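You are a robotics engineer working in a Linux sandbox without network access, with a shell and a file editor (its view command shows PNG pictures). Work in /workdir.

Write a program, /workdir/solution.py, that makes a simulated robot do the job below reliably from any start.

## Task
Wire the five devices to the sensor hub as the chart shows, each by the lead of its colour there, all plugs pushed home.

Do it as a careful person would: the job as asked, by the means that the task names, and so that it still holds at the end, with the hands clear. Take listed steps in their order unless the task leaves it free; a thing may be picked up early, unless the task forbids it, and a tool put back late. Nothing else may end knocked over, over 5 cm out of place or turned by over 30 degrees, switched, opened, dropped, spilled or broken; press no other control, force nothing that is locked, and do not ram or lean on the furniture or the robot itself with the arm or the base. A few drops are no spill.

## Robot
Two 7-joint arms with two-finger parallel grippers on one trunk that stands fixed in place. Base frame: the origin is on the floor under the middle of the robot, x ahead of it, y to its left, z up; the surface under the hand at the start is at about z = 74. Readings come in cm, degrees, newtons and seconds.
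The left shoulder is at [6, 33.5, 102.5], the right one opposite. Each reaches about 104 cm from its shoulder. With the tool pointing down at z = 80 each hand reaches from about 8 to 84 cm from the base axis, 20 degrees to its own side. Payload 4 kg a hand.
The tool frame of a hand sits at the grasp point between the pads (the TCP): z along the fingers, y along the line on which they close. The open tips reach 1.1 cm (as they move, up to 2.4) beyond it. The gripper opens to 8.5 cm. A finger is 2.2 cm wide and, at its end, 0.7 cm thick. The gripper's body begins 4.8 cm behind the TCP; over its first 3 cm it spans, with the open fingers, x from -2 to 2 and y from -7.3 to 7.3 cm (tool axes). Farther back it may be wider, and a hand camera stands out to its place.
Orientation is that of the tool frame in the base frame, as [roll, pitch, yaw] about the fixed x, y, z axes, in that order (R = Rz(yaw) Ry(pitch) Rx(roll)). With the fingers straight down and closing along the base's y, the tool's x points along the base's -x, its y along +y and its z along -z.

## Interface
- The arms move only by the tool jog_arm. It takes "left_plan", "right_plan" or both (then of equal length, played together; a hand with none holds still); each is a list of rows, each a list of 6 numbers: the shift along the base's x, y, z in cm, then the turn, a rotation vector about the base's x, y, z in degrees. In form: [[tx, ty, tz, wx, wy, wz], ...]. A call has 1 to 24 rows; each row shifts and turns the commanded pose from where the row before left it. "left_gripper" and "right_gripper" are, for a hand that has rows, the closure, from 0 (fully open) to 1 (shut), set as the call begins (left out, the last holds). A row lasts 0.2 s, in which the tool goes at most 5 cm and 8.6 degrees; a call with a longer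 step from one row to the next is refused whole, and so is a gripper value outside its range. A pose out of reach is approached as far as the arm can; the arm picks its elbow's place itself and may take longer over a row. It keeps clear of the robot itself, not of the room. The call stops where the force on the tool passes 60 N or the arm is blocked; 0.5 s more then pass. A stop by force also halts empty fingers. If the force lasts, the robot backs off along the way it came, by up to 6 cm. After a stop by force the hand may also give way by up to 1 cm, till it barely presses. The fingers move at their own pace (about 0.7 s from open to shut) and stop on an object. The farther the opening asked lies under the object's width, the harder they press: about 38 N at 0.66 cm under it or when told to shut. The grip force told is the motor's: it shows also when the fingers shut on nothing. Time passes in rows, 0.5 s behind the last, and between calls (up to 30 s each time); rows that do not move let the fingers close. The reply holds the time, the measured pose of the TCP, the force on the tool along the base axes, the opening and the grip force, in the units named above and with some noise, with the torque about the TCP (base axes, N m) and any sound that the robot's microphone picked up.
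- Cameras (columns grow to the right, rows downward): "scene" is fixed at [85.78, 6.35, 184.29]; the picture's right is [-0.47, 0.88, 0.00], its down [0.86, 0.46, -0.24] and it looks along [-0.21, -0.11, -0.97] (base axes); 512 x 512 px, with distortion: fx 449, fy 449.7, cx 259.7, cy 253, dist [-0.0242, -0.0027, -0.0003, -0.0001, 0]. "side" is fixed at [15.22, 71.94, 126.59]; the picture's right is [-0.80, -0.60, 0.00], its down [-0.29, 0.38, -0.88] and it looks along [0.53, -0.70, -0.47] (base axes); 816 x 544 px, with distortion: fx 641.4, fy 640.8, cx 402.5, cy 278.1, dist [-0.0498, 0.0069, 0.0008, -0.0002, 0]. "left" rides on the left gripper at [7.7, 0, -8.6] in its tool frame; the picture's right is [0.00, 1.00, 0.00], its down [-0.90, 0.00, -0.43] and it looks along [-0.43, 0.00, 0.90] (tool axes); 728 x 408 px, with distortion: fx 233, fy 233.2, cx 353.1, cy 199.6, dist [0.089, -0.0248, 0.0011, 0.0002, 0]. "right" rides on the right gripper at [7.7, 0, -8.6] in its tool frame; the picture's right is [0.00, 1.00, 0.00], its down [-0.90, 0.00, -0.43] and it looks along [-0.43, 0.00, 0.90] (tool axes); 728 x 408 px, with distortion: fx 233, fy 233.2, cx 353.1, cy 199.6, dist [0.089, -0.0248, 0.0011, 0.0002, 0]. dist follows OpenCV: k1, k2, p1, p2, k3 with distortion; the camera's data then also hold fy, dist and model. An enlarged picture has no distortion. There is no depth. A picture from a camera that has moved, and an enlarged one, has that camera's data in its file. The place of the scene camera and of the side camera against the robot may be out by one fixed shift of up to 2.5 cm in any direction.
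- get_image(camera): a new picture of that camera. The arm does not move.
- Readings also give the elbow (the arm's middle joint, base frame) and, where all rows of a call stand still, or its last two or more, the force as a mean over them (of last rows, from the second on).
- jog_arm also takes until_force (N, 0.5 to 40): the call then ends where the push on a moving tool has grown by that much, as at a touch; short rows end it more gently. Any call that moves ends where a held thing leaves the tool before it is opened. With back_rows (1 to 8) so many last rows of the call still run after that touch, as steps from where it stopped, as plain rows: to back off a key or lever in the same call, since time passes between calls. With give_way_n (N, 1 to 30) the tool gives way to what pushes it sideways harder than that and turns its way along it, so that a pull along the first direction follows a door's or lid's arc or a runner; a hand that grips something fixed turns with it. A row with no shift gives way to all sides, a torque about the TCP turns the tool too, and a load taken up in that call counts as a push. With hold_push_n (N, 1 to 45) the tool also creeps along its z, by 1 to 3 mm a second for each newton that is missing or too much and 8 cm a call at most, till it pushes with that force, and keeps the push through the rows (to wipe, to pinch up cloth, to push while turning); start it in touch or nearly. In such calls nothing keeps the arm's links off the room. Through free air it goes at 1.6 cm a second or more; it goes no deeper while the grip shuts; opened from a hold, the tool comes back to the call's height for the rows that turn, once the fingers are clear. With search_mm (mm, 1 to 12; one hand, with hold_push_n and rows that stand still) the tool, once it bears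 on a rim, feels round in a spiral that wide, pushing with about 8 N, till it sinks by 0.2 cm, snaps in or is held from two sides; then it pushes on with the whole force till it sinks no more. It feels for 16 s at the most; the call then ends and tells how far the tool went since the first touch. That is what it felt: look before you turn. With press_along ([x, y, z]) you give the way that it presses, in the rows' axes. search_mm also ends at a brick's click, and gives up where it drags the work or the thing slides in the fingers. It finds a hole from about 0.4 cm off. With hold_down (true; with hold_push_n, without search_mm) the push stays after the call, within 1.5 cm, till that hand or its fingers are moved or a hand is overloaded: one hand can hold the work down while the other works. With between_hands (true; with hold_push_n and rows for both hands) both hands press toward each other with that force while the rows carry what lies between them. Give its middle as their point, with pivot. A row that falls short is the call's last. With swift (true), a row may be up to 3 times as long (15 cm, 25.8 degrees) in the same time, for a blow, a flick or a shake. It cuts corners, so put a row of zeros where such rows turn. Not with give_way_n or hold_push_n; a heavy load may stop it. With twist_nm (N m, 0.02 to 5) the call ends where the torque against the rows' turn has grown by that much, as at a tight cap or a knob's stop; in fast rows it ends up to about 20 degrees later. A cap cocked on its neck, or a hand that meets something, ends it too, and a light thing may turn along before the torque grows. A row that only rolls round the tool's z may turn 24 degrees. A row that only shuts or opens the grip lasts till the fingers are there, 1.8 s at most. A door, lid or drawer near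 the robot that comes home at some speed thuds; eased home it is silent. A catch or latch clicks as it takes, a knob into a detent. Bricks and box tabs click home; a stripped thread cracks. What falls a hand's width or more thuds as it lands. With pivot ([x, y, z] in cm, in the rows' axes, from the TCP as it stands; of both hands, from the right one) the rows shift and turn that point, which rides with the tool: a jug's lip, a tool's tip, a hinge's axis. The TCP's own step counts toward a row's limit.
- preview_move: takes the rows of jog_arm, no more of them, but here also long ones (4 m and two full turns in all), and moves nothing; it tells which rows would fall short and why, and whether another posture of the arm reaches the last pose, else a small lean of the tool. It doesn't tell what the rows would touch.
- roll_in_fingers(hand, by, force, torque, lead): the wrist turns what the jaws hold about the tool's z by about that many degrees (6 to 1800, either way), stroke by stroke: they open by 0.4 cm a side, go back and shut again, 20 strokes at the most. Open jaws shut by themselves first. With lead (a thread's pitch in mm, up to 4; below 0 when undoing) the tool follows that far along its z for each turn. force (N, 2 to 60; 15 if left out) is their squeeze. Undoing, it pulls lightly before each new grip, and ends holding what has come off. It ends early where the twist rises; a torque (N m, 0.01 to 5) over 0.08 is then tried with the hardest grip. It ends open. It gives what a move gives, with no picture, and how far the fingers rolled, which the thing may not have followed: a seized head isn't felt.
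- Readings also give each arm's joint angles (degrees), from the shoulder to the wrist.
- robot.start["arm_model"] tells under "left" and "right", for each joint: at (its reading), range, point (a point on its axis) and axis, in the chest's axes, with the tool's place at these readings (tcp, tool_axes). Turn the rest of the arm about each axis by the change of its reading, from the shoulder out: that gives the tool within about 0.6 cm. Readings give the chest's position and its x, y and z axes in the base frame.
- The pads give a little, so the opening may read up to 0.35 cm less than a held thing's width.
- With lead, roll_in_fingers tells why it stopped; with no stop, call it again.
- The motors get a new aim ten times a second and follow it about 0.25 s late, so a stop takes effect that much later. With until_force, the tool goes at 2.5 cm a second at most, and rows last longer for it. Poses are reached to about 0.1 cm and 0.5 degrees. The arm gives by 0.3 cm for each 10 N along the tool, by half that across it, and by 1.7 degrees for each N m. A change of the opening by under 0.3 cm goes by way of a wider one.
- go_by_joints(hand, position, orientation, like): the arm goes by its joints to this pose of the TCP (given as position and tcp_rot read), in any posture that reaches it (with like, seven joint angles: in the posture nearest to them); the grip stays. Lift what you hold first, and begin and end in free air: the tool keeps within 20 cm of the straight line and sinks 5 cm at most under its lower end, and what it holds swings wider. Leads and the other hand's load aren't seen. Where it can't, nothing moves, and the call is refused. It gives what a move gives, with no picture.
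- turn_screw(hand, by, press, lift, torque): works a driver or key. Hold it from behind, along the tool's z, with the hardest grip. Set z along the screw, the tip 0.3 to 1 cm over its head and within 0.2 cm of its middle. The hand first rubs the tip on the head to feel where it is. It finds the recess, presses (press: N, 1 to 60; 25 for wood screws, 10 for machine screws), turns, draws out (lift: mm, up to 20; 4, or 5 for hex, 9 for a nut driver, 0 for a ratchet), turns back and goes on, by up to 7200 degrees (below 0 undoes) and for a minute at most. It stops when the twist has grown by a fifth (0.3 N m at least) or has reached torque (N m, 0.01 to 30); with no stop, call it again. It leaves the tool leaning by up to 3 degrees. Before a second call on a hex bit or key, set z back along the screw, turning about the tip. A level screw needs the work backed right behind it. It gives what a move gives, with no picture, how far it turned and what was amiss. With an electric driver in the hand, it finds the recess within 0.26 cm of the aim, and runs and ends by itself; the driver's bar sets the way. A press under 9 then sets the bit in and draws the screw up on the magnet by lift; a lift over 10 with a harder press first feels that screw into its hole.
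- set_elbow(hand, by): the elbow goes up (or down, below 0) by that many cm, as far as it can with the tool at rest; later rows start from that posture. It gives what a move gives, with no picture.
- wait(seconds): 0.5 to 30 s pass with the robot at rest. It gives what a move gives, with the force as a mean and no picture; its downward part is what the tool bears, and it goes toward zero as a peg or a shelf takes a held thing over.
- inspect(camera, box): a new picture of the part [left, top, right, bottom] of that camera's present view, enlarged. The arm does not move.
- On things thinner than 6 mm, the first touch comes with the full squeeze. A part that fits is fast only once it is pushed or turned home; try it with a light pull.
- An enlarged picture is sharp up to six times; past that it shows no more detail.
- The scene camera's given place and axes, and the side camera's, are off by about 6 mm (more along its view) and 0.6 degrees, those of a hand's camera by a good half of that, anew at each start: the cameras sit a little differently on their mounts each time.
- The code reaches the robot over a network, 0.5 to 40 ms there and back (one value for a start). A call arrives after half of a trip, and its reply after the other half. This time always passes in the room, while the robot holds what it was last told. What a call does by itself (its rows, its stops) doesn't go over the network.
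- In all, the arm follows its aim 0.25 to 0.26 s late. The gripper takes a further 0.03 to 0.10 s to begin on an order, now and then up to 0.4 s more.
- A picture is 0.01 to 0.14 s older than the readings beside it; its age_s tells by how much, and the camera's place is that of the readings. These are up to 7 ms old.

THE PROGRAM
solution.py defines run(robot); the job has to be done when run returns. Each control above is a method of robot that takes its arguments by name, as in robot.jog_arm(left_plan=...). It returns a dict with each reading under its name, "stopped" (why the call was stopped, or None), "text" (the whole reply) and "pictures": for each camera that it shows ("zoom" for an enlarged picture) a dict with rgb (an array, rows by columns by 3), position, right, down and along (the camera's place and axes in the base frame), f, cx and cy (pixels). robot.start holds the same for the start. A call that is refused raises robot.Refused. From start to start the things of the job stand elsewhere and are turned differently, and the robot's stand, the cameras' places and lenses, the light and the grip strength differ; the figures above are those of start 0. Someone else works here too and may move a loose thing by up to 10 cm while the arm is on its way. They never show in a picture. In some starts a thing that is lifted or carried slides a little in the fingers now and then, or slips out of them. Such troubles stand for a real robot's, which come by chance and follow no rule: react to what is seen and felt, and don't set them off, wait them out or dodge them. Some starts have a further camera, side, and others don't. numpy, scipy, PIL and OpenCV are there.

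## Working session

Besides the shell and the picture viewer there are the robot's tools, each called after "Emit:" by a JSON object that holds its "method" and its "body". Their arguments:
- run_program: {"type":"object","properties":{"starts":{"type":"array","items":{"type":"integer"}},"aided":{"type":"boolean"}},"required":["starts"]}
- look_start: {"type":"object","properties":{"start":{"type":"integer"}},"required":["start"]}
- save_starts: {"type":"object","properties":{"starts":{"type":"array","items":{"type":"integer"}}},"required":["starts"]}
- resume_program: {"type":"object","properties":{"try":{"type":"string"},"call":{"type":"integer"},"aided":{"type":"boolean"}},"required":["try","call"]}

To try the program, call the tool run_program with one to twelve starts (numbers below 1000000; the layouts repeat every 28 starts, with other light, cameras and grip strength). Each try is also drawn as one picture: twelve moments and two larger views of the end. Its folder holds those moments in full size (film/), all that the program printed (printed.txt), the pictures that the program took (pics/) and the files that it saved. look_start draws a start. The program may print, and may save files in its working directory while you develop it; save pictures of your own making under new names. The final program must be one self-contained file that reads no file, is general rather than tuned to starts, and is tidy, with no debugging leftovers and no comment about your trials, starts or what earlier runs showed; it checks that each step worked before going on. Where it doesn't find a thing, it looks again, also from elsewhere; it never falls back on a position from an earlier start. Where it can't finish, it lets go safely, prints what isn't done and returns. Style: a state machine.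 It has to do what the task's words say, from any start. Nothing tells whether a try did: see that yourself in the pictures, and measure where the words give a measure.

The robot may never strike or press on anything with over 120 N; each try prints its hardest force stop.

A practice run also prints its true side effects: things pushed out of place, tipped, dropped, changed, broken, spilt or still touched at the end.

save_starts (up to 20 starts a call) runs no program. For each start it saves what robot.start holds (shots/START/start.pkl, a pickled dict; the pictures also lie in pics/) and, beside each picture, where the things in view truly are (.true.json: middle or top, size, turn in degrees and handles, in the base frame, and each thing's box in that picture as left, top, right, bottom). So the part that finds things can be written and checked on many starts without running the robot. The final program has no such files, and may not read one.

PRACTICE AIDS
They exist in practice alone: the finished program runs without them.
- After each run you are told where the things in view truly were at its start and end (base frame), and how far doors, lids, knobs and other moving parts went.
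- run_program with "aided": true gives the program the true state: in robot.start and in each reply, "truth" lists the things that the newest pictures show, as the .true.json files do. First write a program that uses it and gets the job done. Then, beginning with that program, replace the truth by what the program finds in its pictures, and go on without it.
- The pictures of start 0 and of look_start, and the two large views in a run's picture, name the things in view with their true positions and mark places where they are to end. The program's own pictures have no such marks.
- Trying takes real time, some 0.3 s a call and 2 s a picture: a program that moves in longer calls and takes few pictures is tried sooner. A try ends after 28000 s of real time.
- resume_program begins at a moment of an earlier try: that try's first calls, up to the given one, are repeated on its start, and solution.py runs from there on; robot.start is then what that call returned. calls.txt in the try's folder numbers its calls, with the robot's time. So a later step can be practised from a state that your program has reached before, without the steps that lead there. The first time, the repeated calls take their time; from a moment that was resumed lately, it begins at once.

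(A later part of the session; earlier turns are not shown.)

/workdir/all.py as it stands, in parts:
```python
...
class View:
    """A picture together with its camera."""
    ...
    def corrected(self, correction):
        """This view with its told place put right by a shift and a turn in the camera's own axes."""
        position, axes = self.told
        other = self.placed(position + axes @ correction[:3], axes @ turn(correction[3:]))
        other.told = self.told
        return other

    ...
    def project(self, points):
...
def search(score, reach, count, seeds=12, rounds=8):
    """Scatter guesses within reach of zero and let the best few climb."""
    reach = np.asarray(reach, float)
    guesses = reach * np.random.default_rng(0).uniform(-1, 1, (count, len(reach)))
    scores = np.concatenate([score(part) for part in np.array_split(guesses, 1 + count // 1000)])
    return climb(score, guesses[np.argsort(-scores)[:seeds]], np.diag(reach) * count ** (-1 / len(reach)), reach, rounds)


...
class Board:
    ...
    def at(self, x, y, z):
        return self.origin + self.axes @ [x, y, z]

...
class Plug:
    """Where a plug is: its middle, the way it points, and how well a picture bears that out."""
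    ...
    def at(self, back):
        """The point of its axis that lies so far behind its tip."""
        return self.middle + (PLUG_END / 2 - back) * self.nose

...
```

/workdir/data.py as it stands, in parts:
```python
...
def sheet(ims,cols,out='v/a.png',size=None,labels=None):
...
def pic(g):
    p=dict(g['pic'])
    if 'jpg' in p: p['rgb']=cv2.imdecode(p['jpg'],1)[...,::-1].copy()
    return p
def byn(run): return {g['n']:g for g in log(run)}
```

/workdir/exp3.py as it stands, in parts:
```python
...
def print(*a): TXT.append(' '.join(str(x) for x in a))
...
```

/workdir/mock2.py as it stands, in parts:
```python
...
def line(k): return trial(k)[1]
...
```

Emit:
{"method": "run_program", "body": {"starts": [0,1,3,15,22,27], "aided": true}}

```text
start 0: the program ran to its end; ended at 641 s after 427 calls; force stops 0; side effects: none; picture: runs/024_start0/film.png
truly, at the start (base frame, cm): grey lead middle [69.1, -31.7, 74.3]; grey plug middle [51.9, -34.2, 74.7], turned -159.0 degrees; grey plug middle [86.3, -29.2, 74.7], turned -156.0 degrees; black lead middle [76.6, -35.8, 74.3]; black plug middle [59.3, -37.5, 74.7], turned -161.0 degrees; black plug middle [93.9, -34.2, 74.7], turned -161.0 degrees; yellow lead middle [60.4, 30.2, 74.3]; yellow plug middle [43.1, 29.3, 74.7], turned -165.0 degrees; yellow plug middle [77.8, 31.1, 74.7], turned -155.0 degrees; green lead middle [64.9, -41.9, 74.3]; green plug middle [47.8, -45.4, 74.7], turned -155.0 degrees; green plug middle [81.9, -38.4, 74.7], turned -155.0 degrees; orange lead middle [71.2, 35.8, 74.3]; orange plug middle [53.9, 33.4, 74.7], turned -160.0 degrees; orange plug middle [88.4, 38.2, 74.7], turned -150.0 degrees; wiring chart middle [77.6, 4.8, 87.3], turned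 -90.0 degrees
truly, at the end (base frame, cm): grey lead middle [69.0, -31.7, 74.3]; grey plug middle [51.8, -34.2, 74.7], turned -165.0 degrees; grey plug middle [86.3, -29.2, 74.7], turned -163.0 degrees; black lead middle [49.3, -6.7, 77.4]; black plug middle [58.7, 2.7, 76.8], turned -56.0 degrees; black plug middle [40.7, -3.9, 74.8], turned -31.0 degrees; yellow lead middle [60.1, -7.8, 88.7]; yellow plug middle [52.8, -10.9, 79.8], turned -21.0 degrees; yellow plug middle [63.0, -2.6, 80.7], turned -41.0 degrees; green lead middle [44.1, 13.4, 73.9]; green plug middle [35.3, 16.0, 63.9], turned -12.0 degrees; green plug middle [58.6, 5.6, 75.6], turned -55.0 degrees; orange lead middle [71.1, 36.3, 74.3]; orange plug middle [53.8, 36.3, 74.7], turned 100.0 degrees; orange plug middle [88.4, 38.2, 74.7], turned -151.0 degrees; wiring chart middle [77.6, 4.8, 87.3], turned -90.0 degrees
0 0 faults ['lay', 'station', 'dev', 'port', 'late']
45 74 lay_down: the lead was put down
136 226 hand_over: the plug has left the right hand
156 247 seek: no plug of the lead was found within reach
175 270 seek: no plug of the lead was found within reach
194 292 seek: no plug of the lead was found within reach
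213 313 seek: no plug of the lead was found within reach
233 334 seek: no plug of the lead was found within reach
253 357 seek: no plug of the lead was found within reach
273 382 seek: no plug of the lead was found within reach
318 464 plug_in: the plug has left the left hand
346 518 catch: the hanging plug did not come to rest
371 565 catch: the hanging plug did not come to rest
396 613 catch: the hanging plug did not come to rest
398 614 recover: the left hand fell short of its goal
400 616 recover: the left hand fell short of its goal
402 618 recover: the left hand fell short of its goal
404 620 recover: the left hand fell short of its goal
406 622 recover: the left hand fell short of its goal
408 624 recover: the left hand fell short of its goal
410 625 recover: the left hand fell short of its goal
412 627 recover: the left hand fell short of its goal
414 629 recover: the left hand fell short of its goal
416 631 recover: the left hand fell short of its goal
418 633 recover: the left hand fell short of its goal
420 634 recover: the left hand fell short of its goal
422 636 recover: the left hand fell short of its goal
424 638 recover: the left hand fell short of its goal
426 640 recover: the left hand fell short of its goal
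427 641 Not done: the lead of the chart's row 4, to port 2, is not home.
427 641 Not done: the lead of the chart's row 2, to port 1, is not home.
427 641 Not done: the lead of the chart's row 1, to port 3, is not home.
427 641 Not done: the lead of the chart's row 5, to port 4, is not home.
427 641 end: filled 2 setbacks 28

start 1: the program ran to its end; ended at 1121 s after 667 calls; force stops 0; side effects: sw black lead a on the floor; sw black lead b on the floor; picture: runs/024_start1/film.png
truly, at the start (base frame, cm): grey lead middle [57.5, -36.5, 74.3]; grey plug middle [40.1, -36.3, 74.7], turned -169.0 degrees; grey plug middle [74.9, -36.8, 74.7], turned -166.0 degrees; black lead middle [55.6, -56.5, 74.3]; black plug middle [38.5, -60.1, 74.7], turned -155.0 degrees; black plug middle [72.6, -52.9, 74.7], turned -154.0 degrees; yellow lead middle [66.7, 23.7, 74.3]; yellow plug middle [49.4, 23.0, 74.7], turned -134.0 degrees; yellow plug middle [84.1, 24.5, 74.7], turned -125.0 degrees; green lead middle [71.4, -41.2, 74.3]; green plug middle [54.1, -42.9, 74.7], turned -161.0 degrees; green plug middle [88.8, -39.5, 74.7], turned -161.0 degrees; orange lead middle [70.4, 20.4, 74.5]; orange plug middle [56.3, 29.9, 74.8], turned -72.0 degrees; orange plug middle [86.9, 16.8, 74.7], turned -170.0 degrees; wiring chart middle [80.2, -11.1, 87.3], turned -86.0 degrees
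truly, at the end (base frame, cm): grey lead middle [55.1, 2.6, 85.6]; grey plug middle [57.9, 12.4, 82.0], turned 70.0 degrees; grey plug middle [47.9, -7.5, 79.8], turned -20.0 degrees; black lead middle [34.5, -44.5, 0.7]; black plug middle [21.0, -41.5, 0.9], turned -45.0 degrees; black plug middle [44.8, -51.4, 0.9], turned 123.0 degrees; yellow lead middle [53.6, -15.5, 84.6]; yellow plug middle [57.9, -7.5, 80.6], turned 152.0 degrees; yellow plug middle [47.9, -15.8, 79.9], turned 79.0 degrees; green lead middle [55.0, -7.7, 86.2]; green plug middle [47.9, -3.4, 79.8], turned -162.0 degrees; green plug middle [57.9, -17.5, 81.2], turned -56.0 degrees; orange lead middle [55.2, -20.0, 84.3]; orange plug middle [57.9, -27.5, 81.0], turned -70.0 degrees; orange plug middle [47.8, -11.7, 79.8], turned -35.0 degrees; wiring chart middle [80.2, -11.1, 87.3], turned -86.0 degrees
0 0 faults ['lay', 'aloft', 'dev', 'port', 'late']
46 88 lay_down: the lead was put down
136 241 hand_over: the plug has left the right hand
248 426 plug_in: the plug has left the left hand
276 478 catch: the hanging plug did not come to rest
298 517 catch: the hanging plug did not come to rest
320 556 catch: the hanging plug did not come to rest
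342 595 catch: the hanging plug did not come to rest
364 634 catch: the hanging plug did not come to rest
386 674 catch: the hanging plug did not come to rest
408 714 catch: the hanging plug did not come to rest
416 729 lay_down: the lead was put down
478 829 plug_in: the plug has left the right hand
595 1014 plug_in: the plug has left the left hand
667 1112 Not done: the lead of the chart's row 2, to port 1, is not home.
667 1112 end: filled 8 setbacks 13

start 3: the program ran to its end; ended at 776 s after 510 calls; force stops 0; side effects: none; picture: runs/024_start3/film.png
truly, at the start (base frame, cm): grey lead middle [64.6, -34.2, 74.5]; grey plug middle [47.5, -31.3, 74.8], turned -23.0 degrees; grey plug middle [81.8, -33.5, 74.7], turned 163.0 degrees; black lead middle [64.5, -44.2, 74.3]; black plug middle [47.1, -45.8, 74.7], turned -161.0 degrees; black plug middle [81.8, -42.6, 74.7], turned -161.0 degrees; yellow lead middle [57.4, 28.1, 74.3]; yellow plug middle [40.2, 25.9, 74.7], turned -160.0 degrees; yellow plug middle [74.7, 30.4, 74.7], turned -151.0 degrees; green lead middle [57.3, -33.5, 74.3]; green plug middle [40.3, -36.7, 74.7], turned -157.0 degrees; green plug middle [74.1, -29.0, 74.7], turned -158.0 degrees; orange lead middle [74.8, 34.4, 74.3]; orange plug middle [57.8, 38.1, 74.7], turned -180.0 degrees; orange plug middle [91.8, 30.7, 74.7], turned -171.0 degrees; wiring chart middle [79.1, 3.1, 87.3], turned -79.0 degrees
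truly, at the end (base frame, cm): grey lead middle [57.6, -34.6, 74.3]; grey plug middle [40.8, -31.1, 74.7], turned 157.0 degrees; grey plug middle [74.9, -34.1, 74.7], turned -147.0 degrees; black lead middle [42.2, -4.0, 77.9]; black plug middle [34.9, 2.2, 75.0], turned 136.0 degrees; black plug middle [54.1, -2.3, 75.6], turned -4.0 degrees; yellow lead middle [54.3, -9.8, 84.8]; yellow plug middle [47.9, -10.9, 79.8], turned -85.0 degrees; yellow plug middle [57.9, -2.5, 80.6], turned -32.0 degrees; green lead middle [49.7, -39.1, 75.7]; green plug middle [52.0, -30.9, 75.1], turned -113.0 degrees; green plug middle [42.0, -38.5, 74.7], turned 124.0 degrees; orange lead middle [74.8, 34.4, 74.3]; orange plug middle [57.8, 38.1, 74.7], turned -180.0 degrees; orange plug middle [91.8, 30.7, 74.7], turned -171.0 degrees; wiring chart middle [79.1, 3.1, 87.3], turned -79.0 degrees
0 0 faults ['dev', 'port', 'late', 'lay', 'aloft']
64 94 plug_in: the plug has left the left hand
170 256 plug_in: the plug has left the left hand
198 302 catch: the left hand missed the plug
216 328 catch: the left hand missed the plug
232 350 catch: the left hand missed the plug
255 390 catch: the hanging plug did not come to rest
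268 406 catch: the left hand missed the plug
282 423 catch: the left hand missed the plug
296 441 catch: the left hand missed the plug
305 458 lay_down: the lead was put down
367 558 plug_in: the plug has left the right hand
404 626 catch: the hanging plug did not come to rest
442 681 plug_in: the plug would not go home in this grip
481 750 catch: the hanging plug did not come to rest
483 752 recover: the right hand fell short of its goal
485 754 recover: the right hand fell short of its goal
487 756 recover: the right hand fell short of its goal
489 757 recover: the right hand fell short of its goal
491 759 recover: the right hand fell short of its goal
493 761 recover: the right hand fell short of its goal
495 762 recover: the right hand fell short of its goal
497 764 recover: the right hand fell short of its goal
499 766 recover: the right hand fell short of its goal
501 768 recover: the right hand fell short of its goal
503 770 recover: the right hand fell short of its goal
505 771 recover: the right hand fell short of its goal
507 773 recover: the right hand fell short of its goal
509 775 recover: the right hand fell short of its goal
510 776 Not done: the lead of the chart's row 4, to port 2, is not home.
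510 776 Not done: the lead of the chart's row 2, to port 1, is not home.
510 776 Not done: the lead of the chart's row 1, to port 3, is not home.
510 776 Not done: the lead of the chart's row 5, to port 4, is not home.
510 776 end: filled 2 setbacks 28

start 15: the program ran to its end; ended at 1376 s after 924 calls; force stops 0; side effects: none; picture: runs/024_start15/film.png
truly, at the start (base frame, cm): grey lead middle [71.1, -13.4, 74.7]; grey plug middle [55.9, -6.8, 75.5], turned 97.0 degrees; grey plug middle [88.3, -13.9, 74.7], turned -166.0 degrees; black lead middle [62.6, -30.4, 74.3]; black plug middle [45.3, -32.2, 74.7], turned -161.0 degrees; black plug middle [79.9, -28.6, 74.7], turned -161.0 degrees; yellow lead middle [61.2, 42.4, 74.3]; yellow plug middle [44.4, 37.9, 74.7], turned -153.0 degrees; yellow plug middle [78.1, 46.9, 74.7], turned -143.0 degrees; green lead middle [64.9, -17.1, 74.3]; green plug middle [48.3, -22.4, 74.7], turned -157.0 degrees; green plug middle [81.5, -12.0, 74.7], turned -158.0 degrees; orange lead middle [78.9, 49.4, 74.3]; orange plug middle [61.9, 53.0, 74.7], turned -179.0 degrees; orange plug middle [96.0, 45.9, 74.7], turned -170.0 degrees
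truly, at the end (base frame, cm): grey lead middle [64.3, -15.1, 74.7]; grey plug middle [50.5, -6.1, 75.5], turned -120.0 degrees; grey plug middle [81.0, -16.6, 74.7], turned -126.0 degrees; black lead middle [60.7, 20.7, 83.1]; black plug middle [62.9, 22.5, 82.0], turned 55.0 degrees; black plug middle [52.9, 20.9, 79.8], turned -22.0 degrees; yellow lead middle [51.5, 14.4, 79.1]; yellow plug middle [59.8, 19.8, 76.0], turned -139.0 degrees; yellow plug middle [51.5, -1.1, 76.5], turned -151.0 degrees; green lead middle [60.2, 12.3, 84.0]; green plug middle [52.9, 16.7, 79.8], turned 80.0 degrees; green plug middle [62.9, 2.5, 81.2], turned 9.0 degrees; orange lead middle [60.7, 0.8, 85.4]; orange plug middle [62.9, -7.5, 81.0], turned -163.0 degrees; orange plug middle [52.9, 8.3, 79.8], turned -12.0 degrees; wiring chart middle [88.9, 16.9, 87.3], turned -99.0 degrees
0 0 faults ['station', 'dev', 'port', 'late', 'lay']
42 64 hand_over: the plug has left the left hand
76 99 seek: no plug of the lead was found within reach
109 134 seek: no plug of the lead was found within reach
144 173 seek: no plug of the lead was found within reach
177 211 seek: no plug of the lead was found within reach
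210 250 seek: no plug of the lead was found within reach
243 288 seek: no plug of the lead was found within reach
275 326 seek: no plug of the lead was found within reach
324 416 plug_in: the plug has left the right hand
346 451 catch: the right hand missed the plug
457 623 plug_in: the plug has left the right hand
530 749 pick: the right hand missed the plug
574 827 pick: the right hand missed the plug
611 876 seek: no plug of the lead was found within reach
644 916 seek: no plug of the lead was found within reach
665 962 pick: the right hand missed the plug
702 1012 seek: no plug of the lead was found within reach
735 1054 seek: no plug of the lead was found within reach
779 1126 pick: the right hand missed the plug
812 1197 lay_down: the lead was put down
834 1235 pick: the fingers have no room round the plug
924 1369 Not done: the lead of the chart's row 3, to port 5, is not home.
924 1369 Not done: the lead of the chart's row 1, to port 3, is not home.
924 1369 end: filled 6 setbacks 21

start 22: the program ran to its end; ended at 1060 s after 717 calls; force stops 0; side effects: sw yellow lead a on the floor; sw yellow lead b on the floor; picture: runs/024_start22/film.png
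truly, at the start (base frame, cm): grey lead middle [67.4, -33.2, 74.5]; grey plug middle [50.1, -34.4, 74.7], turned -71.0 degrees; grey plug middle [84.7, -32.4, 74.7], turned 128.0 degrees; black lead middle [84.8, -42.9, 74.3]; black plug middle [67.5, -44.6, 74.7], turned -161.0 degrees; black plug middle [102.1, -41.2, 74.7], turned -161.0 degrees; yellow lead middle [78.3, 27.6, 74.3]; yellow plug middle [60.9, 29.3, 74.7], turned -173.0 degrees; yellow plug middle [95.6, 25.9, 74.7], turned -164.0 degrees; green lead middle [65.7, -34.3, 74.3]; green plug middle [49.4, -28.2, 74.7], turned -167.0 degrees; green plug middle [82.2, -39.3, 74.7], turned -126.0 degrees; orange lead middle [78.0, 31.7, 74.3]; orange plug middle [60.7, 33.5, 74.7], turned -174.0 degrees; orange plug middle [95.3, 29.9, 74.7], turned -164.0 degrees
truly, at the end (base frame, cm): grey lead middle [64.8, 7.6, 85.2]; grey plug middle [57.9, -2.5, 79.8], turned 176.0 degrees; grey plug middle [67.9, 17.4, 82.0], turned -111.0 degrees; black lead middle [65.7, 5.5, 83.2]; black plug middle [67.9, 7.5, 82.0], turned 54.0 degrees; black plug middle [57.8, 5.9, 79.8], turned -19.0 degrees; yellow lead middle [30.4, -40.3, 0.5]; yellow plug middle [36.3, -56.0, 0.7], turned 171.0 degrees; yellow plug middle [22.7, -24.7, 0.7], turned 33.0 degrees; green lead middle [65.1, -2.5, 84.4]; green plug middle [57.9, 1.7, 79.8], turned 80.0 degrees; green plug middle [67.9, -12.5, 81.2], turned 10.0 degrees; orange lead middle [65.9, -14.5, 86.1]; orange plug middle [67.9, -22.5, 81.0], turned -9.0 degrees; orange plug middle [57.9, -6.7, 79.8], turned 21.0 degrees; wiring chart middle [86.7, -3.3, 87.3], turned -80.0 degrees
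0 0 faults ['station', 'dev', 'port', 'late', 'lay']
42 64 hand_over: the plug has left the left hand
76 99 seek: no plug of the lead was found within reach
109 135 seek: no plug of the lead was found within reach
141 171 seek: no plug of the lead was found within reach
174 209 seek: no plug of the lead was found within reach
207 249 seek: no plug of the lead was found within reach
239 287 seek: no plug of the lead was found within reach
272 326 seek: no plug of the lead was found within reach
319 416 plug_in: the plug has left the right hand
422 581 plug_in: the plug has left the right hand
556 793 plug_in: the plug has left the right hand
640 938 lay_down: the lead was put down
717 1052 Not done: the lead of the chart's row 3, to port 5, is not home.
717 1052 end: filled 8 setbacks 12

start 27: the program ran to its end; ended at 1292 s after 763 calls; force stops 0; side effects: none; picture: runs/024_start27/film.png
truly, at the start (base frame, cm): grey lead middle [53.6, -16.9, 74.4]; grey plug middle [36.3, -16.0, 74.7], turned -108.0 degrees; grey plug middle [70.6, -19.2, 74.8], turned -14.0 degrees; black lead middle [55.2, -30.4, 74.3]; black plug middle [37.8, -31.3, 74.7], turned -164.0 degrees; black plug middle [72.6, -29.6, 74.7], turned -164.0 degrees; yellow lead middle [54.3, 44.9, 74.3]; yellow plug middle [36.9, 45.1, 74.7], turned -169.0 degrees; yellow plug middle [71.7, 44.6, 74.7], turned -159.0 degrees; green lead middle [64.2, -16.8, 74.4]; green plug middle [46.9, -14.7, 74.8], turned -4.0 degrees; green plug middle [81.4, -19.2, 74.7], turned -118.0 degrees; orange lead middle [64.0, 49.4, 74.3]; orange plug middle [46.7, 47.3, 74.7], turned -161.0 degrees; orange plug middle [81.3, 51.5, 74.7], turned -151.0 degrees; wiring chart middle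 [75.6, 9.3, 87.3], turned -82.0 degrees
truly, at the end (base frame, cm): grey lead middle [38.7, -20.3, 74.7]; grey plug middle [50.5, -18.6, 74.8], turned 176.0 degrees; grey plug middle [34.2, -13.1, 74.7], turned -88.0 degrees; black lead middle [50.7, 20.9, 83.6]; black plug middle [52.9, 22.5, 82.0], turned 55.0 degrees; black plug middle [42.8, 20.9, 79.8], turned -3.0 degrees; yellow lead middle [29.2, 45.0, 61.7]; yellow plug middle [33.0, 44.9, 74.8], turned 83.0 degrees; yellow plug middle [28.9, 46.1, 46.2], turned -180.0 degrees; green lead middle [46.3, 12.3, 83.3]; green plug middle [42.9, 16.6, 79.8], turned -159.0 degrees; green plug middle [52.9, 2.6, 81.2], turned 64.0 degrees; orange lead middle [51.0, 0.2, 84.3]; orange plug middle [52.9, -7.5, 81.0], turned -70.0 degrees; orange plug middle [42.8, 8.3, 79.8], turned 6.0 degrees; wiring chart middle [75.6, 9.3, 87.3], turned -82.0 degrees
0 0 faults ['late', 'lay', 'aloft', 'dev', 'port']
80 119 plug_in: the plug has left the right hand
115 184 catch: the hanging plug did not come to rest
137 222 catch: the hanging plug did not come to rest
159 260 catch: the hanging plug did not come to rest
181 299 catch: the hanging plug did not come to rest
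203 339 catch: the hanging plug did not come to rest
225 379 catch: the hanging plug did not come to rest
247 420 catch: the hanging plug did not come to rest
254 434 lay_down: the lead was put down
290 506 lay_down: the lead was put down
323 568 pick: the right hand missed the plug
423 752 hand_over: the plug has left the right hand
549 965 plug_in: the plug has left the left hand
565 990 catch: the left hand fell short of its goal
575 1003 catch: the left hand fell short of its goal
585 1016 catch: the left hand fell short of its goal
595 1029 catch: the left hand fell short of its goal
607 1046 catch: the left hand fell short of its goal
619 1062 catch: the left hand fell short of its goal
631 1080 catch: the left hand fell short of its goal
639 1095 lay_down: the lead was put down
703 1196 plug_in: the plug has left the left hand
763 1286 Not done: the lead of the chart's row 3, to port 5, is not home.
763 1286 Not done: the lead of the chart's row 1, to port 3, is not home.
763 1286 end: filled 6 setbacks 22
```

```bash
cd /workdir && grep -n '!!!' runs/024_start1/log.txt | head -8; awk '/^248 /,/^278 /' runs/024_start1/log.txt | cut -c1-230; cat data.py
```

```text
1:!!! faults ['lay', 'aloft', 'dev', 'port', 'late']
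46:!!! lay_down: the lead was put down
152:!!! hand_over: the plug has left the right hand
281:!!! plug_in: the plug has left the left hand
310:!!! catch: the hanging plug did not come to rest
333:!!! catch: the hanging plug did not come to rest
356:!!! catch: the hanging plug did not come to rest
379:!!! catch: the hanging plug did not come to rest
248 jog 426.2 plug_in:995>insert:1259 L [58.84, 5.52, 88.21] op 0.01 q [-9, 44, -51, 108, 87, 25, 115] ey 38 F [0, 0, 1] 
!!! plug_in: the plug has left the left hand
249 wai 427.2 recover:1072 
250 jog 428.3 recover:1075>release:1188 L [58.85, 5.53, 88.24] op 2.79 q [-9, 44, -51, 108, 87, 25, 115] ey 38 F [0, 0, 0] 
251 jog 429.4 recover:1082 L [56.47, 7.35, 92.3] op 2.79 q [-15, 38, -57, 111, 77, 26, 123] ey 41 F [0, 0, 0] 
252 jog 430.6 recover:1083 L [56.55, 7.18, 99.08] op 2.79 q [-22, 36, -69, 105, 62, 36, 138] ey 43 F [0, 0, -1] 
253 jog 433.3 catch:962>rest:1191 L [49.83, 22.67, 102.36] op 2.79 q [-23, 33, -62, 84, 29, 81, 116] ey 43 F [-1, 0, 0] 
254 jog 435.8 catch:963 R [47.86, -13.43, 112.04] op 1.65 q [-46, 29, -107, 104, 56, 63, 126] ey -48 F [0, 0, 1] 
255 jog 438.8 catch:964 R [48.14, -6.04, 122.68] op 1.65 q [-20, 33, -94, 65, 36, 88, 124] ey -42 F [1, 0, 0] 
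256 jog 439.9 catch:965 L [49.84, 22.66, 102.34] op 5.99 q [-23, 33, -62, 84, 29, 81, 116] ey 43 F [0, 1, 0] 
257 go_ 443.4 catch:966 L [50.99, 5.58, 102.98] op 5.99 q [-13, 47, -94, 101, 76, 78, 103] ey 41 F [0, 0, 0] 
  258 fit catch:968>sight:1097 l black score 0.27 col black at [53.8  -6.4  97.46] nose [ 0.21  0.06 -0.98] moved [1.2  3.66 2.26] err [ 4.5  -6.1   0.86] cpu 1.0
259 jog 445.4 catch:971 L [51.0, 5.59, 103.0] op 5.99 q [-13, 47, -94, 101, 76, 78, 103] ey 41 F [1, 0, -1] 
  260 fit catch:972>sight:1097 l black score 0.68 col black at [50.66 -0.95 96.75] nose [-0.07  0.45 -0.89] moved [1.66 5.51 2.75] err [0.06 0.15 0.25] cpu 1.6
261 jog 448.6 catch:976>approach:1243 L [43.7, 0.49, 100.35] op 5.99 q [17, 47, -78, 92, 72, 97, 108] ey 25 F [0, 0, -1] 
  262 fit catch:977>calm:1137 l black score 0.63 col black at [50.26 -2.11 96.4 ] nose [-0.15  0.49 -0.86] moved [-0.39 -1.16 -0.35] err [0.16 0.29 0.1 ] cpu 1.0
  263 fit catch:977>calm:1137 l black score 0.33 col black at [50.82 -2.9  96.45] nose [ 0.32  0.17 -0.93] moved [ 0.36 -1.37 -0.13] err [ 0.22 -0.1   0.15] cpu 1.0
264 wai 453.5 catch:977>calm:1141 
  265 fit catch:977>calm:1137 l black score 0.33 col black at [50.92 -3.03 96.4 ] nose [ 0.32  0.17 -0.93] moved [ 0.46 -1.51 -0.17] err [ 0.22 -0.13  0.1 ] cpu 1.2
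266 wai 457.6 catch:977>calm:1141 
  267 fit catch:977>calm:1137 l black score 0.35 col black at [50.92 -3.03 96.4 ] nose [ 0.31  0.17 -0.93] moved [ 0.46 -1.5  -0.17] err [ 0.22 -0.13  0.1 ] cpu 1.2
268 wai 461.8 catch:977>calm:1141 
  269 fit catch:977>calm:1137 l black score 0.34 col black at [50.93 -3.04 96.39] nose [ 0.31  0.17 -0.93] moved [ 0.47 -1.51 -0.18] err [ 0.23 -0.14  0.09] cpu 1.1
270 wai 465.8 catch:977>calm:1141 
  271 fit catch:977>calm:1137 l black score 0.32 col black at [50.91 -3.03 96.4 ] nose [ 0.32  0.17 -0.93] moved [ 0.45 -1.5  -0.17] err [ 0.21 -0.13  0.1 ] cpu 1.1
272 wai 469.8 catch:977>calm:1141 
  273 fit catch:977>calm:1137 l black score 0.32 col black at [50.9  -3.03 96.4 ] nose [ 0.32  0.17 -0.93] moved [ 0.44 -1.5  -0.17] err [ 0.2  -0.13  0.1 ] cpu 1.2
274 wai 474.0 catch:977>calm:1141 
  275 fit catch:977>calm:1137 l black score 0.34 col black at [50.28 -2.81 96.56] nose [-0.03  0.28 -0.96] moved [-0.18 -1.28 -0.01] err [-0.42  0.09  0.26] cpu 1.1
276 wai 478.0 catch:977>calm:1141 
!!! catch: the hanging plug did not come to rest
277 wai 479.0 recover:1072 
278 jog 479.7 catch:965 L [43.72, 0.52, 100.33] op 5.99 q [17, 47, -79, 92, 72, 97, 108] ey 25 F [0, 0, 0] 
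import pickle,numpy as np,cv2,glob
np.set_printoptions(suppress=True,precision=2,linewidth=200)
M={'DEBUG':True}; exec(compile(''.join(open(f).read() for f in sorted(glob.glob('/workdir/src/*.py'))),'/workdir/all.py','exec'),M); open('/workdir/all.py','w').write(''.join(open(f).read() for f in sorted(glob.glob('/workdir/src/*.py')))); globals().update({k:v for k,v in M.items() if not k.startswith('__')})
def log(run): return pickle.load(open('runs/%s/log.pkl'%run,'rb'))
def sheet(ims,cols,out='v/a.png',size=None,labels=None):
    if size is None: size=ims[0].shape[1::-1]
    T=[]
    for i,im in enumerate(ims):
        im=np.asarray(im); im=np.dstack([im]*3) if im.ndim==2 else im
        s=min(size[0]/im.shape[1],size[1]/im.shape[0]); t=np.zeros((size[1],size[0],3),np.uint8); r=cv2.resize(np.clip(im,0,255).astype(np.uint8),(max(1,int(im.shape[1]*s)),max(1,int(im.shape[0]*s))),interpolation=cv2.INTER_AREA if s<1 else cv2.INTER_LINEAR); t[:r.shape[0],:r.shape[1]]=r
        if labels: cv2.putText(t,str(labels[i]),(3,13),0,.45,(0,0,0),3); cv2.putText(t,str(labels[i]),(3,13),0,.45,(255,255,0),1)
        T.append(t)
    while len(T)%cols: T.append(T[0]*0)
    cv2.imwrite(out,np.vstack([np.hstack(T[i:i+cols]) for i in range(0,len(T),cols)])[...,::-1])
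def pic(g):
    p=dict(g['pic'])
    if 'jpg' in p: p['rgb']=cv2.imdecode(p['jpg'],1)[...,::-1].copy()
    return p
def byn(run): return {g['n']:g for g in log(run)}
```

```bash
cd /workdir && cat > t_show.py <<'E'
"""python3 t_show.py RUN n n n ... -> v/a.png with fits drawn"""
import sys
from data import *
def draw(g):
    p=pic(g); v=View(p).corrected(g.get('correction',np.zeros(6))); im=p['rgb'].copy()
    if 'fit' in g:
        pl=Plug(g['fit'][0],g['fit'][1]); a,b=v.project(np.array([pl.at(0),pl.at(5.6)])); cv2.line(im,tuple(int(x) for x in a),tuple(int(x) for x in b),(255,0,255),1); cv2.circle(im,tuple(int(x) for x in a),4,(255,0,0),1)
    return im
if __name__=='__main__':
    ims=[];L=[]
    for a in sys.argv[1:]:
        if '_' in a: B=byn(a); continue
        g=B[int(a)]; ims.append(draw(g)); L.append('%s %s %s'%(a,g['tag'].split('>')[0],'%.2f'%g['fit'][2] if 'fit' in g else ''))
    sheet(ims,min(len(ims),3 if len(ims)<10 else 4),size=(480,330) if len(ims)<10 else (360,250),labels=L)
E
python3 t_show.py 024_start1 258 260 262 263 ; for r in 0 3 27; do echo == $r; grep -A400 -m1 'plug_in: the plug has left' runs/024_start$r/log.txt | grep -E 'fit catch|!!!|close' | head -24 | cut -c1-200 | sed 's/>sight:[0-9]*//'; done
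```

```text
== 0
!!! plug_in: the plug has left the left hand
  328 fit catch:968 l black score 0.11 col yellow at [51.05 -4.93 96.21] nose [ 0.1   0.23 -0.97] moved [-1.55  1.62  1.01] err [-4.65 -6.43  1.71] cpu 1.1
  330 fit catch:972 l black score 0.50 col black at [50.71  0.69 94.55] nose [ 0.43  0.09 -0.9 ] moved [1.71 3.63 0.55] err [-0.29  0.09  0.45] cpu 1.8
  332 fit catch:977>calm:1137 l black score 0.55 col black at [51.68  0.12 94.19] nose [ 0.33  0.42 -0.85] moved [ 0.97 -0.57 -0.37] err [ 0.38 -0.48  0.09] cpu 1.1
  333 fit catch:977>calm:1137 l black score 0.31 col black at [50.96  1.53 93.95] nose [ 0.28  0.13 -0.95] moved [-0.23  1.12 -0.42] err [-2.34  0.53 -0.25] cpu 1.1
  335 fit catch:977>calm:1137 l black score 0.30 col black at [50.95  1.51 93.95] nose [ 0.27  0.14 -0.95] moved [-0.25  1.1  -0.42] err [-2.25  0.51 -0.25] cpu 1.1
  337 fit catch:977>calm:1137 l black score 0.31 col black at [50.94  1.54 93.96] nose [ 0.27  0.13 -0.95] moved [-0.26  1.14 -0.41] err [-2.26  0.54 -0.24] cpu 1.1
  339 fit catch:977>calm:1137 l black score 0.31 col black at [50.96  1.5  93.95] nose [ 0.27  0.14 -0.95] moved [-0.24  1.1  -0.42] err [-2.24  0.5  -0.25] cpu 1.1
  341 fit catch:977>calm:1137 l black score 0.32 col black at [50.95  1.54 93.96] nose [ 0.26  0.13 -0.96] moved [-0.25  1.14 -0.41] err [-2.25  0.54 -0.24] cpu 1.0
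  343 fit catch:977>calm:1137 l black score 0.31 col black at [50.97  1.5  93.95] nose [ 0.27  0.14 -0.95] moved [-0.23  1.1  -0.42] err [-2.23  0.5  -0.25] cpu 1.1
  345 fit catch:977>calm:1137 l black score 0.29 col black at [50.97  1.5  93.95] nose [ 0.27  0.14 -0.95] moved [-0.23  1.1  -0.42] err [-2.23  0.5  -0.25] cpu 1.2
!!! catch: the hanging plug did not come to rest
  352 fit catch:968 l black score 0.19 col black at [55.1  -6.21 95.4 ] nose [-0.15 -0.13 -0.98] moved [2.5  0.33 0.2 ] err [ 2.   -7.21  1.3 ] cpu 1.0
  354 fit catch:972 l black score 0.50 col black at [55.43 -3.78 85.7 ] nose [-0.02 -0.49 -0.87] moved [ 6.43 -0.83 -8.3 ] err [ 2.33 -4.78 -8.4 ] cpu 1.7
  356 fit catch:977>calm:1137 l black score 0.29 col black at [55.79 -3.67 86.3 ] nose [ 0.19 -0.33 -0.92] moved [0.35 0.11 0.6 ] err [ 2.69 -4.67 -7.8 ] cpu 1.1
  358 fit catch:977>calm:1137 l black score 0.34 col black at [56.59 -3.92 86.  ] nose [-0.04 -0.   -1.  ] moved [ 1.15 -0.14  0.3 ] err [ 3.49 -4.92 -8.1 ] cpu 1.0
  360 fit catch:977>calm:1137 l black score 0.34 col black at [56.58 -3.91 86.  ] nose [-0.04 -0.   -1.  ] moved [ 1.15 -0.13  0.3 ] err [ 3.48 -4.91 -8.1 ] cpu 1.2
  362 fit catch:977>calm:1137 l black score 0.34 col black at [56.59 -3.92 86.  ] nose [-0.04 -0.   -1.  ] moved [ 1.16 -0.14  0.3 ] err [ 3.49 -4.92 -8.1 ] cpu 1.2
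  364 fit catch:977>calm:1137 l black score 0.36 col black at [56.53 -3.92 86.01] nose [-0.04 -0.01 -1.  ] moved [ 1.09 -0.14  0.31] err [ 3.43 -4.92 -8.09] cpu 1.2
  366 fit catch:977>calm:1137 l black score 0.35 col black at [56.59 -3.92 86.  ] nose [-0.04 -0.   -1.  ] moved [ 1.15 -0.14  0.3 ] err [ 3.49 -4.92 -8.1 ] cpu 1.1
  368 fit catch:977>calm:1137 l black score 0.36 col black at [56.59 -3.92 86.  ] nose [-0.04 -0.   -1.  ] moved [ 1.15 -0.14  0.3 ] err [ 3.49 -4.92 -8.1 ] cpu 1.1
  370 fit catch:977>calm:1137 l black score 0.34 col black at [56.59 -3.92 86.  ] nose [-0.04 -0.   -1.  ] moved [ 1.15 -0.14  0.3 ] err [ 3.49 -4.92 -8.1 ] cpu 1.1
!!! catch: the hanging plug did not come to rest
  377 fit catch:968 l black score 0.17 col black at [53.38 -4.25 96.76] nose [ 0.05 -0.22 -0.98] moved [0.78 2.29 1.56] err [ 0.28 -5.25  2.66] cpu 1.2
== 3
!!! plug_in: the plug has left the left hand
  75 fit catch:968 l yellow score 0.78 col yellow at [53.57 -3.99 95.49] nose [ 0.03 -0.04 -1.  ] moved [0.97 2.54 0.29] err [ 0.17  0.41 -0.01] cpu 1.0
  77 fit catch:977>calm:1137 l yellow score 0.42 col yellow at [49.84 -4.94 96.36] nose [ 0.07 -0.34 -0.94] moved [-3.74 -0.95  0.87] err [-2.06  1.86  0.86] cpu 0.9
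  79 fit catch:977>calm:1137 l yellow score 0.78 col yellow at [52.42 -4.86 95.49] nose [-0.03 -0.06 -1.  ] moved [-1.15 -0.87 -0.  ] err [0.02 0.04 0.09] cpu 1.1
  80 fit catch:977>calm:1137 l yellow score 0.79 col yellow at [52.49 -4.88 95.48] nose [-0.03 -0.06 -1.  ] moved [-0.51 -0.45 -0.01] err [0.09 0.02 0.08] cpu 0.9
  82 fit catch:979 l yellow score 0.73 col yellow at [52.57 -4.9  95.45] nose [-0.02 -0.07 -1.  ] moved [ 0.12 -0.03 -0.04] err [0.17 0.   0.05] cpu 1.0
84 jog 125.8 catch:981>close:1180 L [51.82, -4.4, 97.61] op 1.72 q [-3, 56, -88, 102, 91, 69, 98] ey 36 F [0, 0, 0] 
124 jog 185.1 pick:924>close:1180 R [38.87, -36.84, 76.5] op 1.69 q [-22, 36, -21, 128, 36, 22, -25] ey -43 F [1, 0, 0] 
136 jog 206.5 hand_over:950>close:1180 L [48.26, 0.67, 122.94] op 1.49 q [-5, 26, -68, 59, 23, 84, 130] ey 36 F [-1, -3, 0] 
  141 fit catch:968 r green score 0.75 col green at [52.52  4.51 95.15] nose [-0.02  0.04 -1.  ] moved [-0.08 -0.15 -0.05] err [-0.08 -0.09 -0.05] cpu 0.9
  143 fit catch:977>calm:1137 r green score 0.78 col green at [52.68  4.62 95.01] nose [-0.06  0.01 -1.  ] moved [ 0.16  0.11 -0.14] err [ 0.08  0.02 -0.19] cpu 1.0
  144 fit catch:977>calm:1137 r green score 0.78 col green at [52.75  4.67 94.99] nose [-0.06  0.   -1.  ] moved [ 0.16  0.1  -0.09] err [ 0.15  0.07 -0.21] cpu 1.0
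  146 fit catch:979 r green score 0.79 col green at [52.9   4.9  94.83] nose [-0.04  0.01 -1.  ] moved [ 0.18  0.26 -0.17] err [ 0.1   0.1  -0.27] cpu 1.0
148 jog 226.1 catch:981>close:1180 R [52.39, 4.58, 96.88] op 1.59 q [-1, 54, -84, 99, 87, 68, 102] ey -34 F [0, 0, -1] 
!!! plug_in: the plug has left the left hand
180 jog 269.9 unplug:1019>close:1180 R [57.09, -13.0, 83.15] op 1.61 q [-25, 57, -65, 118, 109, 36, 107] ey -49 F [-2, 1, 1] 
  187 fit catch:968 l green score 0.41 col green at [54.53 -5.26 94.04] nose [-0.28  0.07 -0.96] moved [ 1.93  1.28 -1.16] err [ 5.53 -7.36 -4.96] cpu 1.2
  189 fit catch:972 l green score 0.74 col green at [49.12  2.18 99.05] nose [-0.52  0.16 -0.84] moved [0.12 5.12 5.05] err [0.12 0.08 0.05] cpu 1.8
  191 fit catch:977>calm:1137 l green score 0.75 col green at [49.24  2.06 98.79] nose [-0.58  0.22 -0.78] moved [ 0.12 -0.12 -0.26] err [ 0.24 -0.04 -0.21] cpu 1.2
  192 fit catch:977>calm:1137 l green score 0.60 col green at [48.96  2.25 99.28] nose [-0.27  0.05 -0.96] moved [-0.22  0.13  0.36] err [-0.04  0.15  0.28] cpu 1.2
  194 fit catch:977>calm:1137 l green score 0.61 col green at [48.97  2.24 99.26] nose [-0.27  0.05 -0.96] moved [-0.1   0.06  0.16] err [-0.03  0.14  0.26] cpu 1.2
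  196 fit catch:979 l green score 0.55 col green at [50.11  1.35 99.2 ] nose [-0.36  0.24 -0.9 ] moved [ 1.15 -0.89 -0.07] err [-0.29  0.35  0.4 ] cpu 1.2
198 jog 301.5 catch:981>close:1180 L [49.68, 1.67, 101.41] op 0.01 q [-3, 54, -93, 84, 67, 89, 121] ey 36 F [0, 0, 0] 
!!! catch: the left hand missed the plug
== 27
!!! plug_in: the plug has left the right hand
90 jog 135.2 unplug:1019>close:1180 L [52.27, 12.87, 82.66] op 1.72 q [-25, 56, -66, 126, 117, 40, 95] ey 49 F [1, 2, 0] 
  97 fit catch:968 r yellow score 0.42 col yellow at [53.88 11.69 94.87] nose [ 0.06 -0.1  -0.99] moved [ 1.28 -3.42 -0.33] err [ 3.78  4.79 -3.43] cpu 0.9
  99 fit catch:972 r yellow score 0.61 col yellow at [50.83  7.78 97.6 ] nose [-0.13 -0.41 -0.9 ] moved [ 1.83 -3.72  3.6 ] err [ 0.73  0.88 -0.7 ] cpu 1.4
  101 fit catch:977>calm:1137 r yellow score 0.77 col yellow at [50.16  6.81 98.12] nose [-0.28 -0.63 -0.72] moved [-0.67 -0.96  0.52] err [ 0.06 -0.09 -0.18] cpu 0.9
  102 fit catch:977>calm:1137 r yellow score 0.41 col yellow at [50.68  7.25 98.1 ] nose [ 0.26 -0.19 -0.94] moved [ 0.18 -0.05  0.25] err [ 0.58  0.35 -0.2 ] cpu 1.0
  104 fit catch:977>calm:1137 r yellow score 0.41 col yellow at [52.41  7.6  97.06] nose [ 0.18 -0.21 -0.96] moved [ 1.91  0.3  -0.8 ] err [ 2.31  0.7  -1.24] cpu 1.1
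  106 fit catch:977>calm:1137 r yellow score 0.42 col yellow at [52.02  7.54 97.31] nose [ 0.19 -0.21 -0.96] moved [ 1.52  0.24 -0.55] err [ 1.92  0.64 -0.99] cpu 1.1
  108 fit catch:977>calm:1137 r yellow score 0.40 col yellow at [51.97  7.53 97.34] nose [ 0.19 -0.21 -0.96] moved [ 1.47  0.23 -0.52] err [ 1.87  0.63 -0.96] cpu 0.9
  110 fit catch:977>calm:1137 r yellow score 0.40 col yellow at [52.06  7.55 97.28] nose [ 0.19 -0.21 -0.96] moved [ 1.56  0.25 -0.57] err [ 1.96  0.65 -1.02] cpu 1.1
  112 fit catch:977>calm:1137 r yellow score 0.41 col yellow at [52.01  7.54 97.31] nose [ 0.19 -0.21 -0.96] moved [ 1.51  0.24 -0.54] err [ 1.91  0.64 -0.99] cpu 0.9
  114 fit catch:977>calm:1137 r yellow score 0.41 col yellow at [52.01  7.54 97.31] nose [ 0.19 -0.21 -0.96] moved [ 1.52  0.24 -0.54] err [ 1.91  0.64 -0.99] cpu 1.0
!!! catch: the hanging plug did not come to rest
  119 fit catch:968 r yellow score 0.43 col yellow at [53.89 11.63 94.93] nose [ 0.06 -0.1  -0.99] moved [ 1.29 -3.47 -0.27] err [ 3.79  4.73 -3.37] cpu 0.9
  121 fit catch:972 r yellow score 0.63 col yellow at [50.57  7.45 97.91] nose [-0.13 -0.41 -0.9 ] moved [ 1.57 -4.05  3.91] err [ 0.47  0.55 -0.39] cpu 1.3
  123 fit catch:977>calm:1137 r yellow score 0.77 col yellow at [50.19  6.81 98.14] nose [-0.28 -0.63 -0.73] moved [-0.39 -0.65  0.22] err [ 0.09 -0.09 -0.16] cpu 0.9
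  124 fit catch:977>calm:1137 r yellow score 0.41 col yellow at [52.34  7.6  97.14] nose [ 0.18 -0.21 -0.96] moved [ 1.96  0.47 -0.89] err [ 2.24  0.7  -1.16] cpu 1.0
  126 fit catch:977>calm:1137 r yellow score 0.40 col yellow at [52.48  7.64 97.06] nose [ 0.17 -0.21 -0.96] moved [ 2.1   0.51 -0.97] err [ 2.38  0.74 -1.24] cpu 0.9
  128 fit catch:977>calm:1137 r yellow score 0.41 col yellow at [52.42  7.62 97.09] nose [ 0.17 -0.21 -0.96] moved [ 2.04  0.49 -0.93] err [ 2.32  0.72 -1.21] cpu 0.9
  130 fit catch:977>calm:1137 r yellow score 0.41 col yellow at [52.27  7.59 97.17] nose [ 0.19 -0.21 -0.96] moved [ 1.89  0.46 -0.86] err [ 2.17  0.69 -1.13] cpu 1.0
  132 fit catch:977>calm:1137 r yellow score 0.40 col yellow at [52.27  7.59 97.17] nose [ 0.19 -0.21 -0.96] moved [ 1.88  0.46 -0.86] err [ 2.17  0.69 -1.13] cpu 1.0
  134 fit catch:977>calm:1137 r yellow score 0.40 col yellow at [52.45  7.63 97.07] nose [ 0.17 -0.21 -0.96] moved [ 2.07  0.5  -0.95] err [ 2.35  0.73 -1.23] cpu 0.9
  136 fit catch:977>calm:1137 r yellow score 0.41 col yellow at [52.35  7.61 97.13] nose [ 0.18 -0.21 -0.96] moved [ 1.97  0.48 -0.89] err [ 2.25  0.71 -1.17] cpu 1.1
!!! catch: the hanging plug did not come to rest
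```

View /workdir/v/a.png

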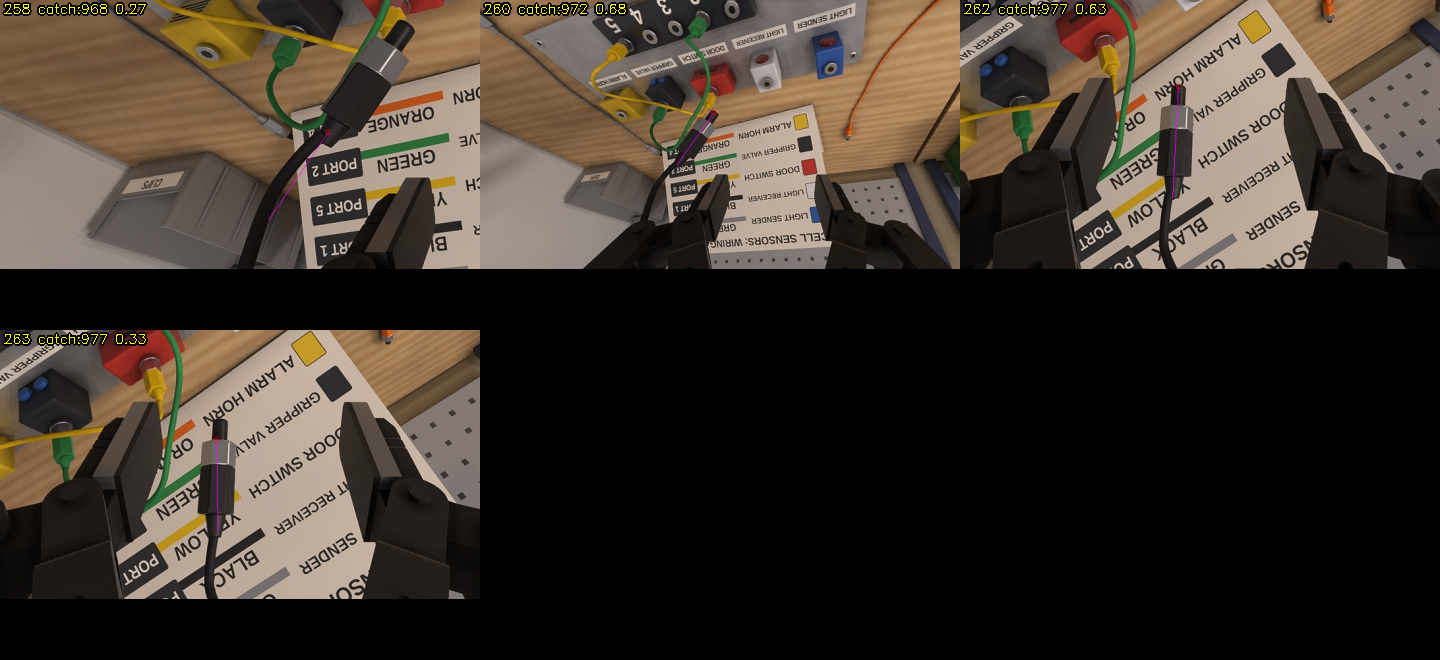

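```bash
cd /workdir && for d in runs/017_* runs/018_* runs/019_*; do n=$(grep -c 'left the' $d/log.txt); [ $n -gt 0 ] && echo "$d: $(grep -B5 -m1 'has left the' $d/log.txt | cut -c1-150)"; done; cat > t_slide.py <<'E'
import re,sys,glob,numpy as np
for d in sorted(glob.glob('runs/01[79]_*')+glob.glob('runs/024_*')):
    L=open(d+'/log.txt').read().splitlines(); out=[]
    for l in L:
        m=re.search(r'fit (\w+):\d+>measure:\d+ (\w) (\w+) score ([\d.]+).*moved \[(.*?)\]',l)
        if m:
            v=np.linalg.norm([float(x) for x in m[5].split()])
            if v>.55 and float(m[4])>.5: out.append('%s/%s/%.1f'%(m[1][:4],m[3][:3],v))
    print(d[5:],' '.join(out)[:200])
E
python3 t_slide.py
```

```text
runs/017_start0: 
runs/019_start39: 
runs/019_start46: 
017_start0 
017_start1 
017_start15 
017_start2 
017_start27 
017_start3 
017_start4 
017_start5 
017_start6 
017_start7 
017_start8 
017_start9 
019_start39 
019_start41 hand/gre/0.8 hand/gre/0.8
019_start42 
019_start44 
019_start45 
019_start46 
019_start47 
019_start48 
019_start49 
019_start50 
019_start51 hand/gre/0.6
019_start52 
024_start0 
024_start1 
024_start15 
024_start22 
024_start27 
024_start3 
```

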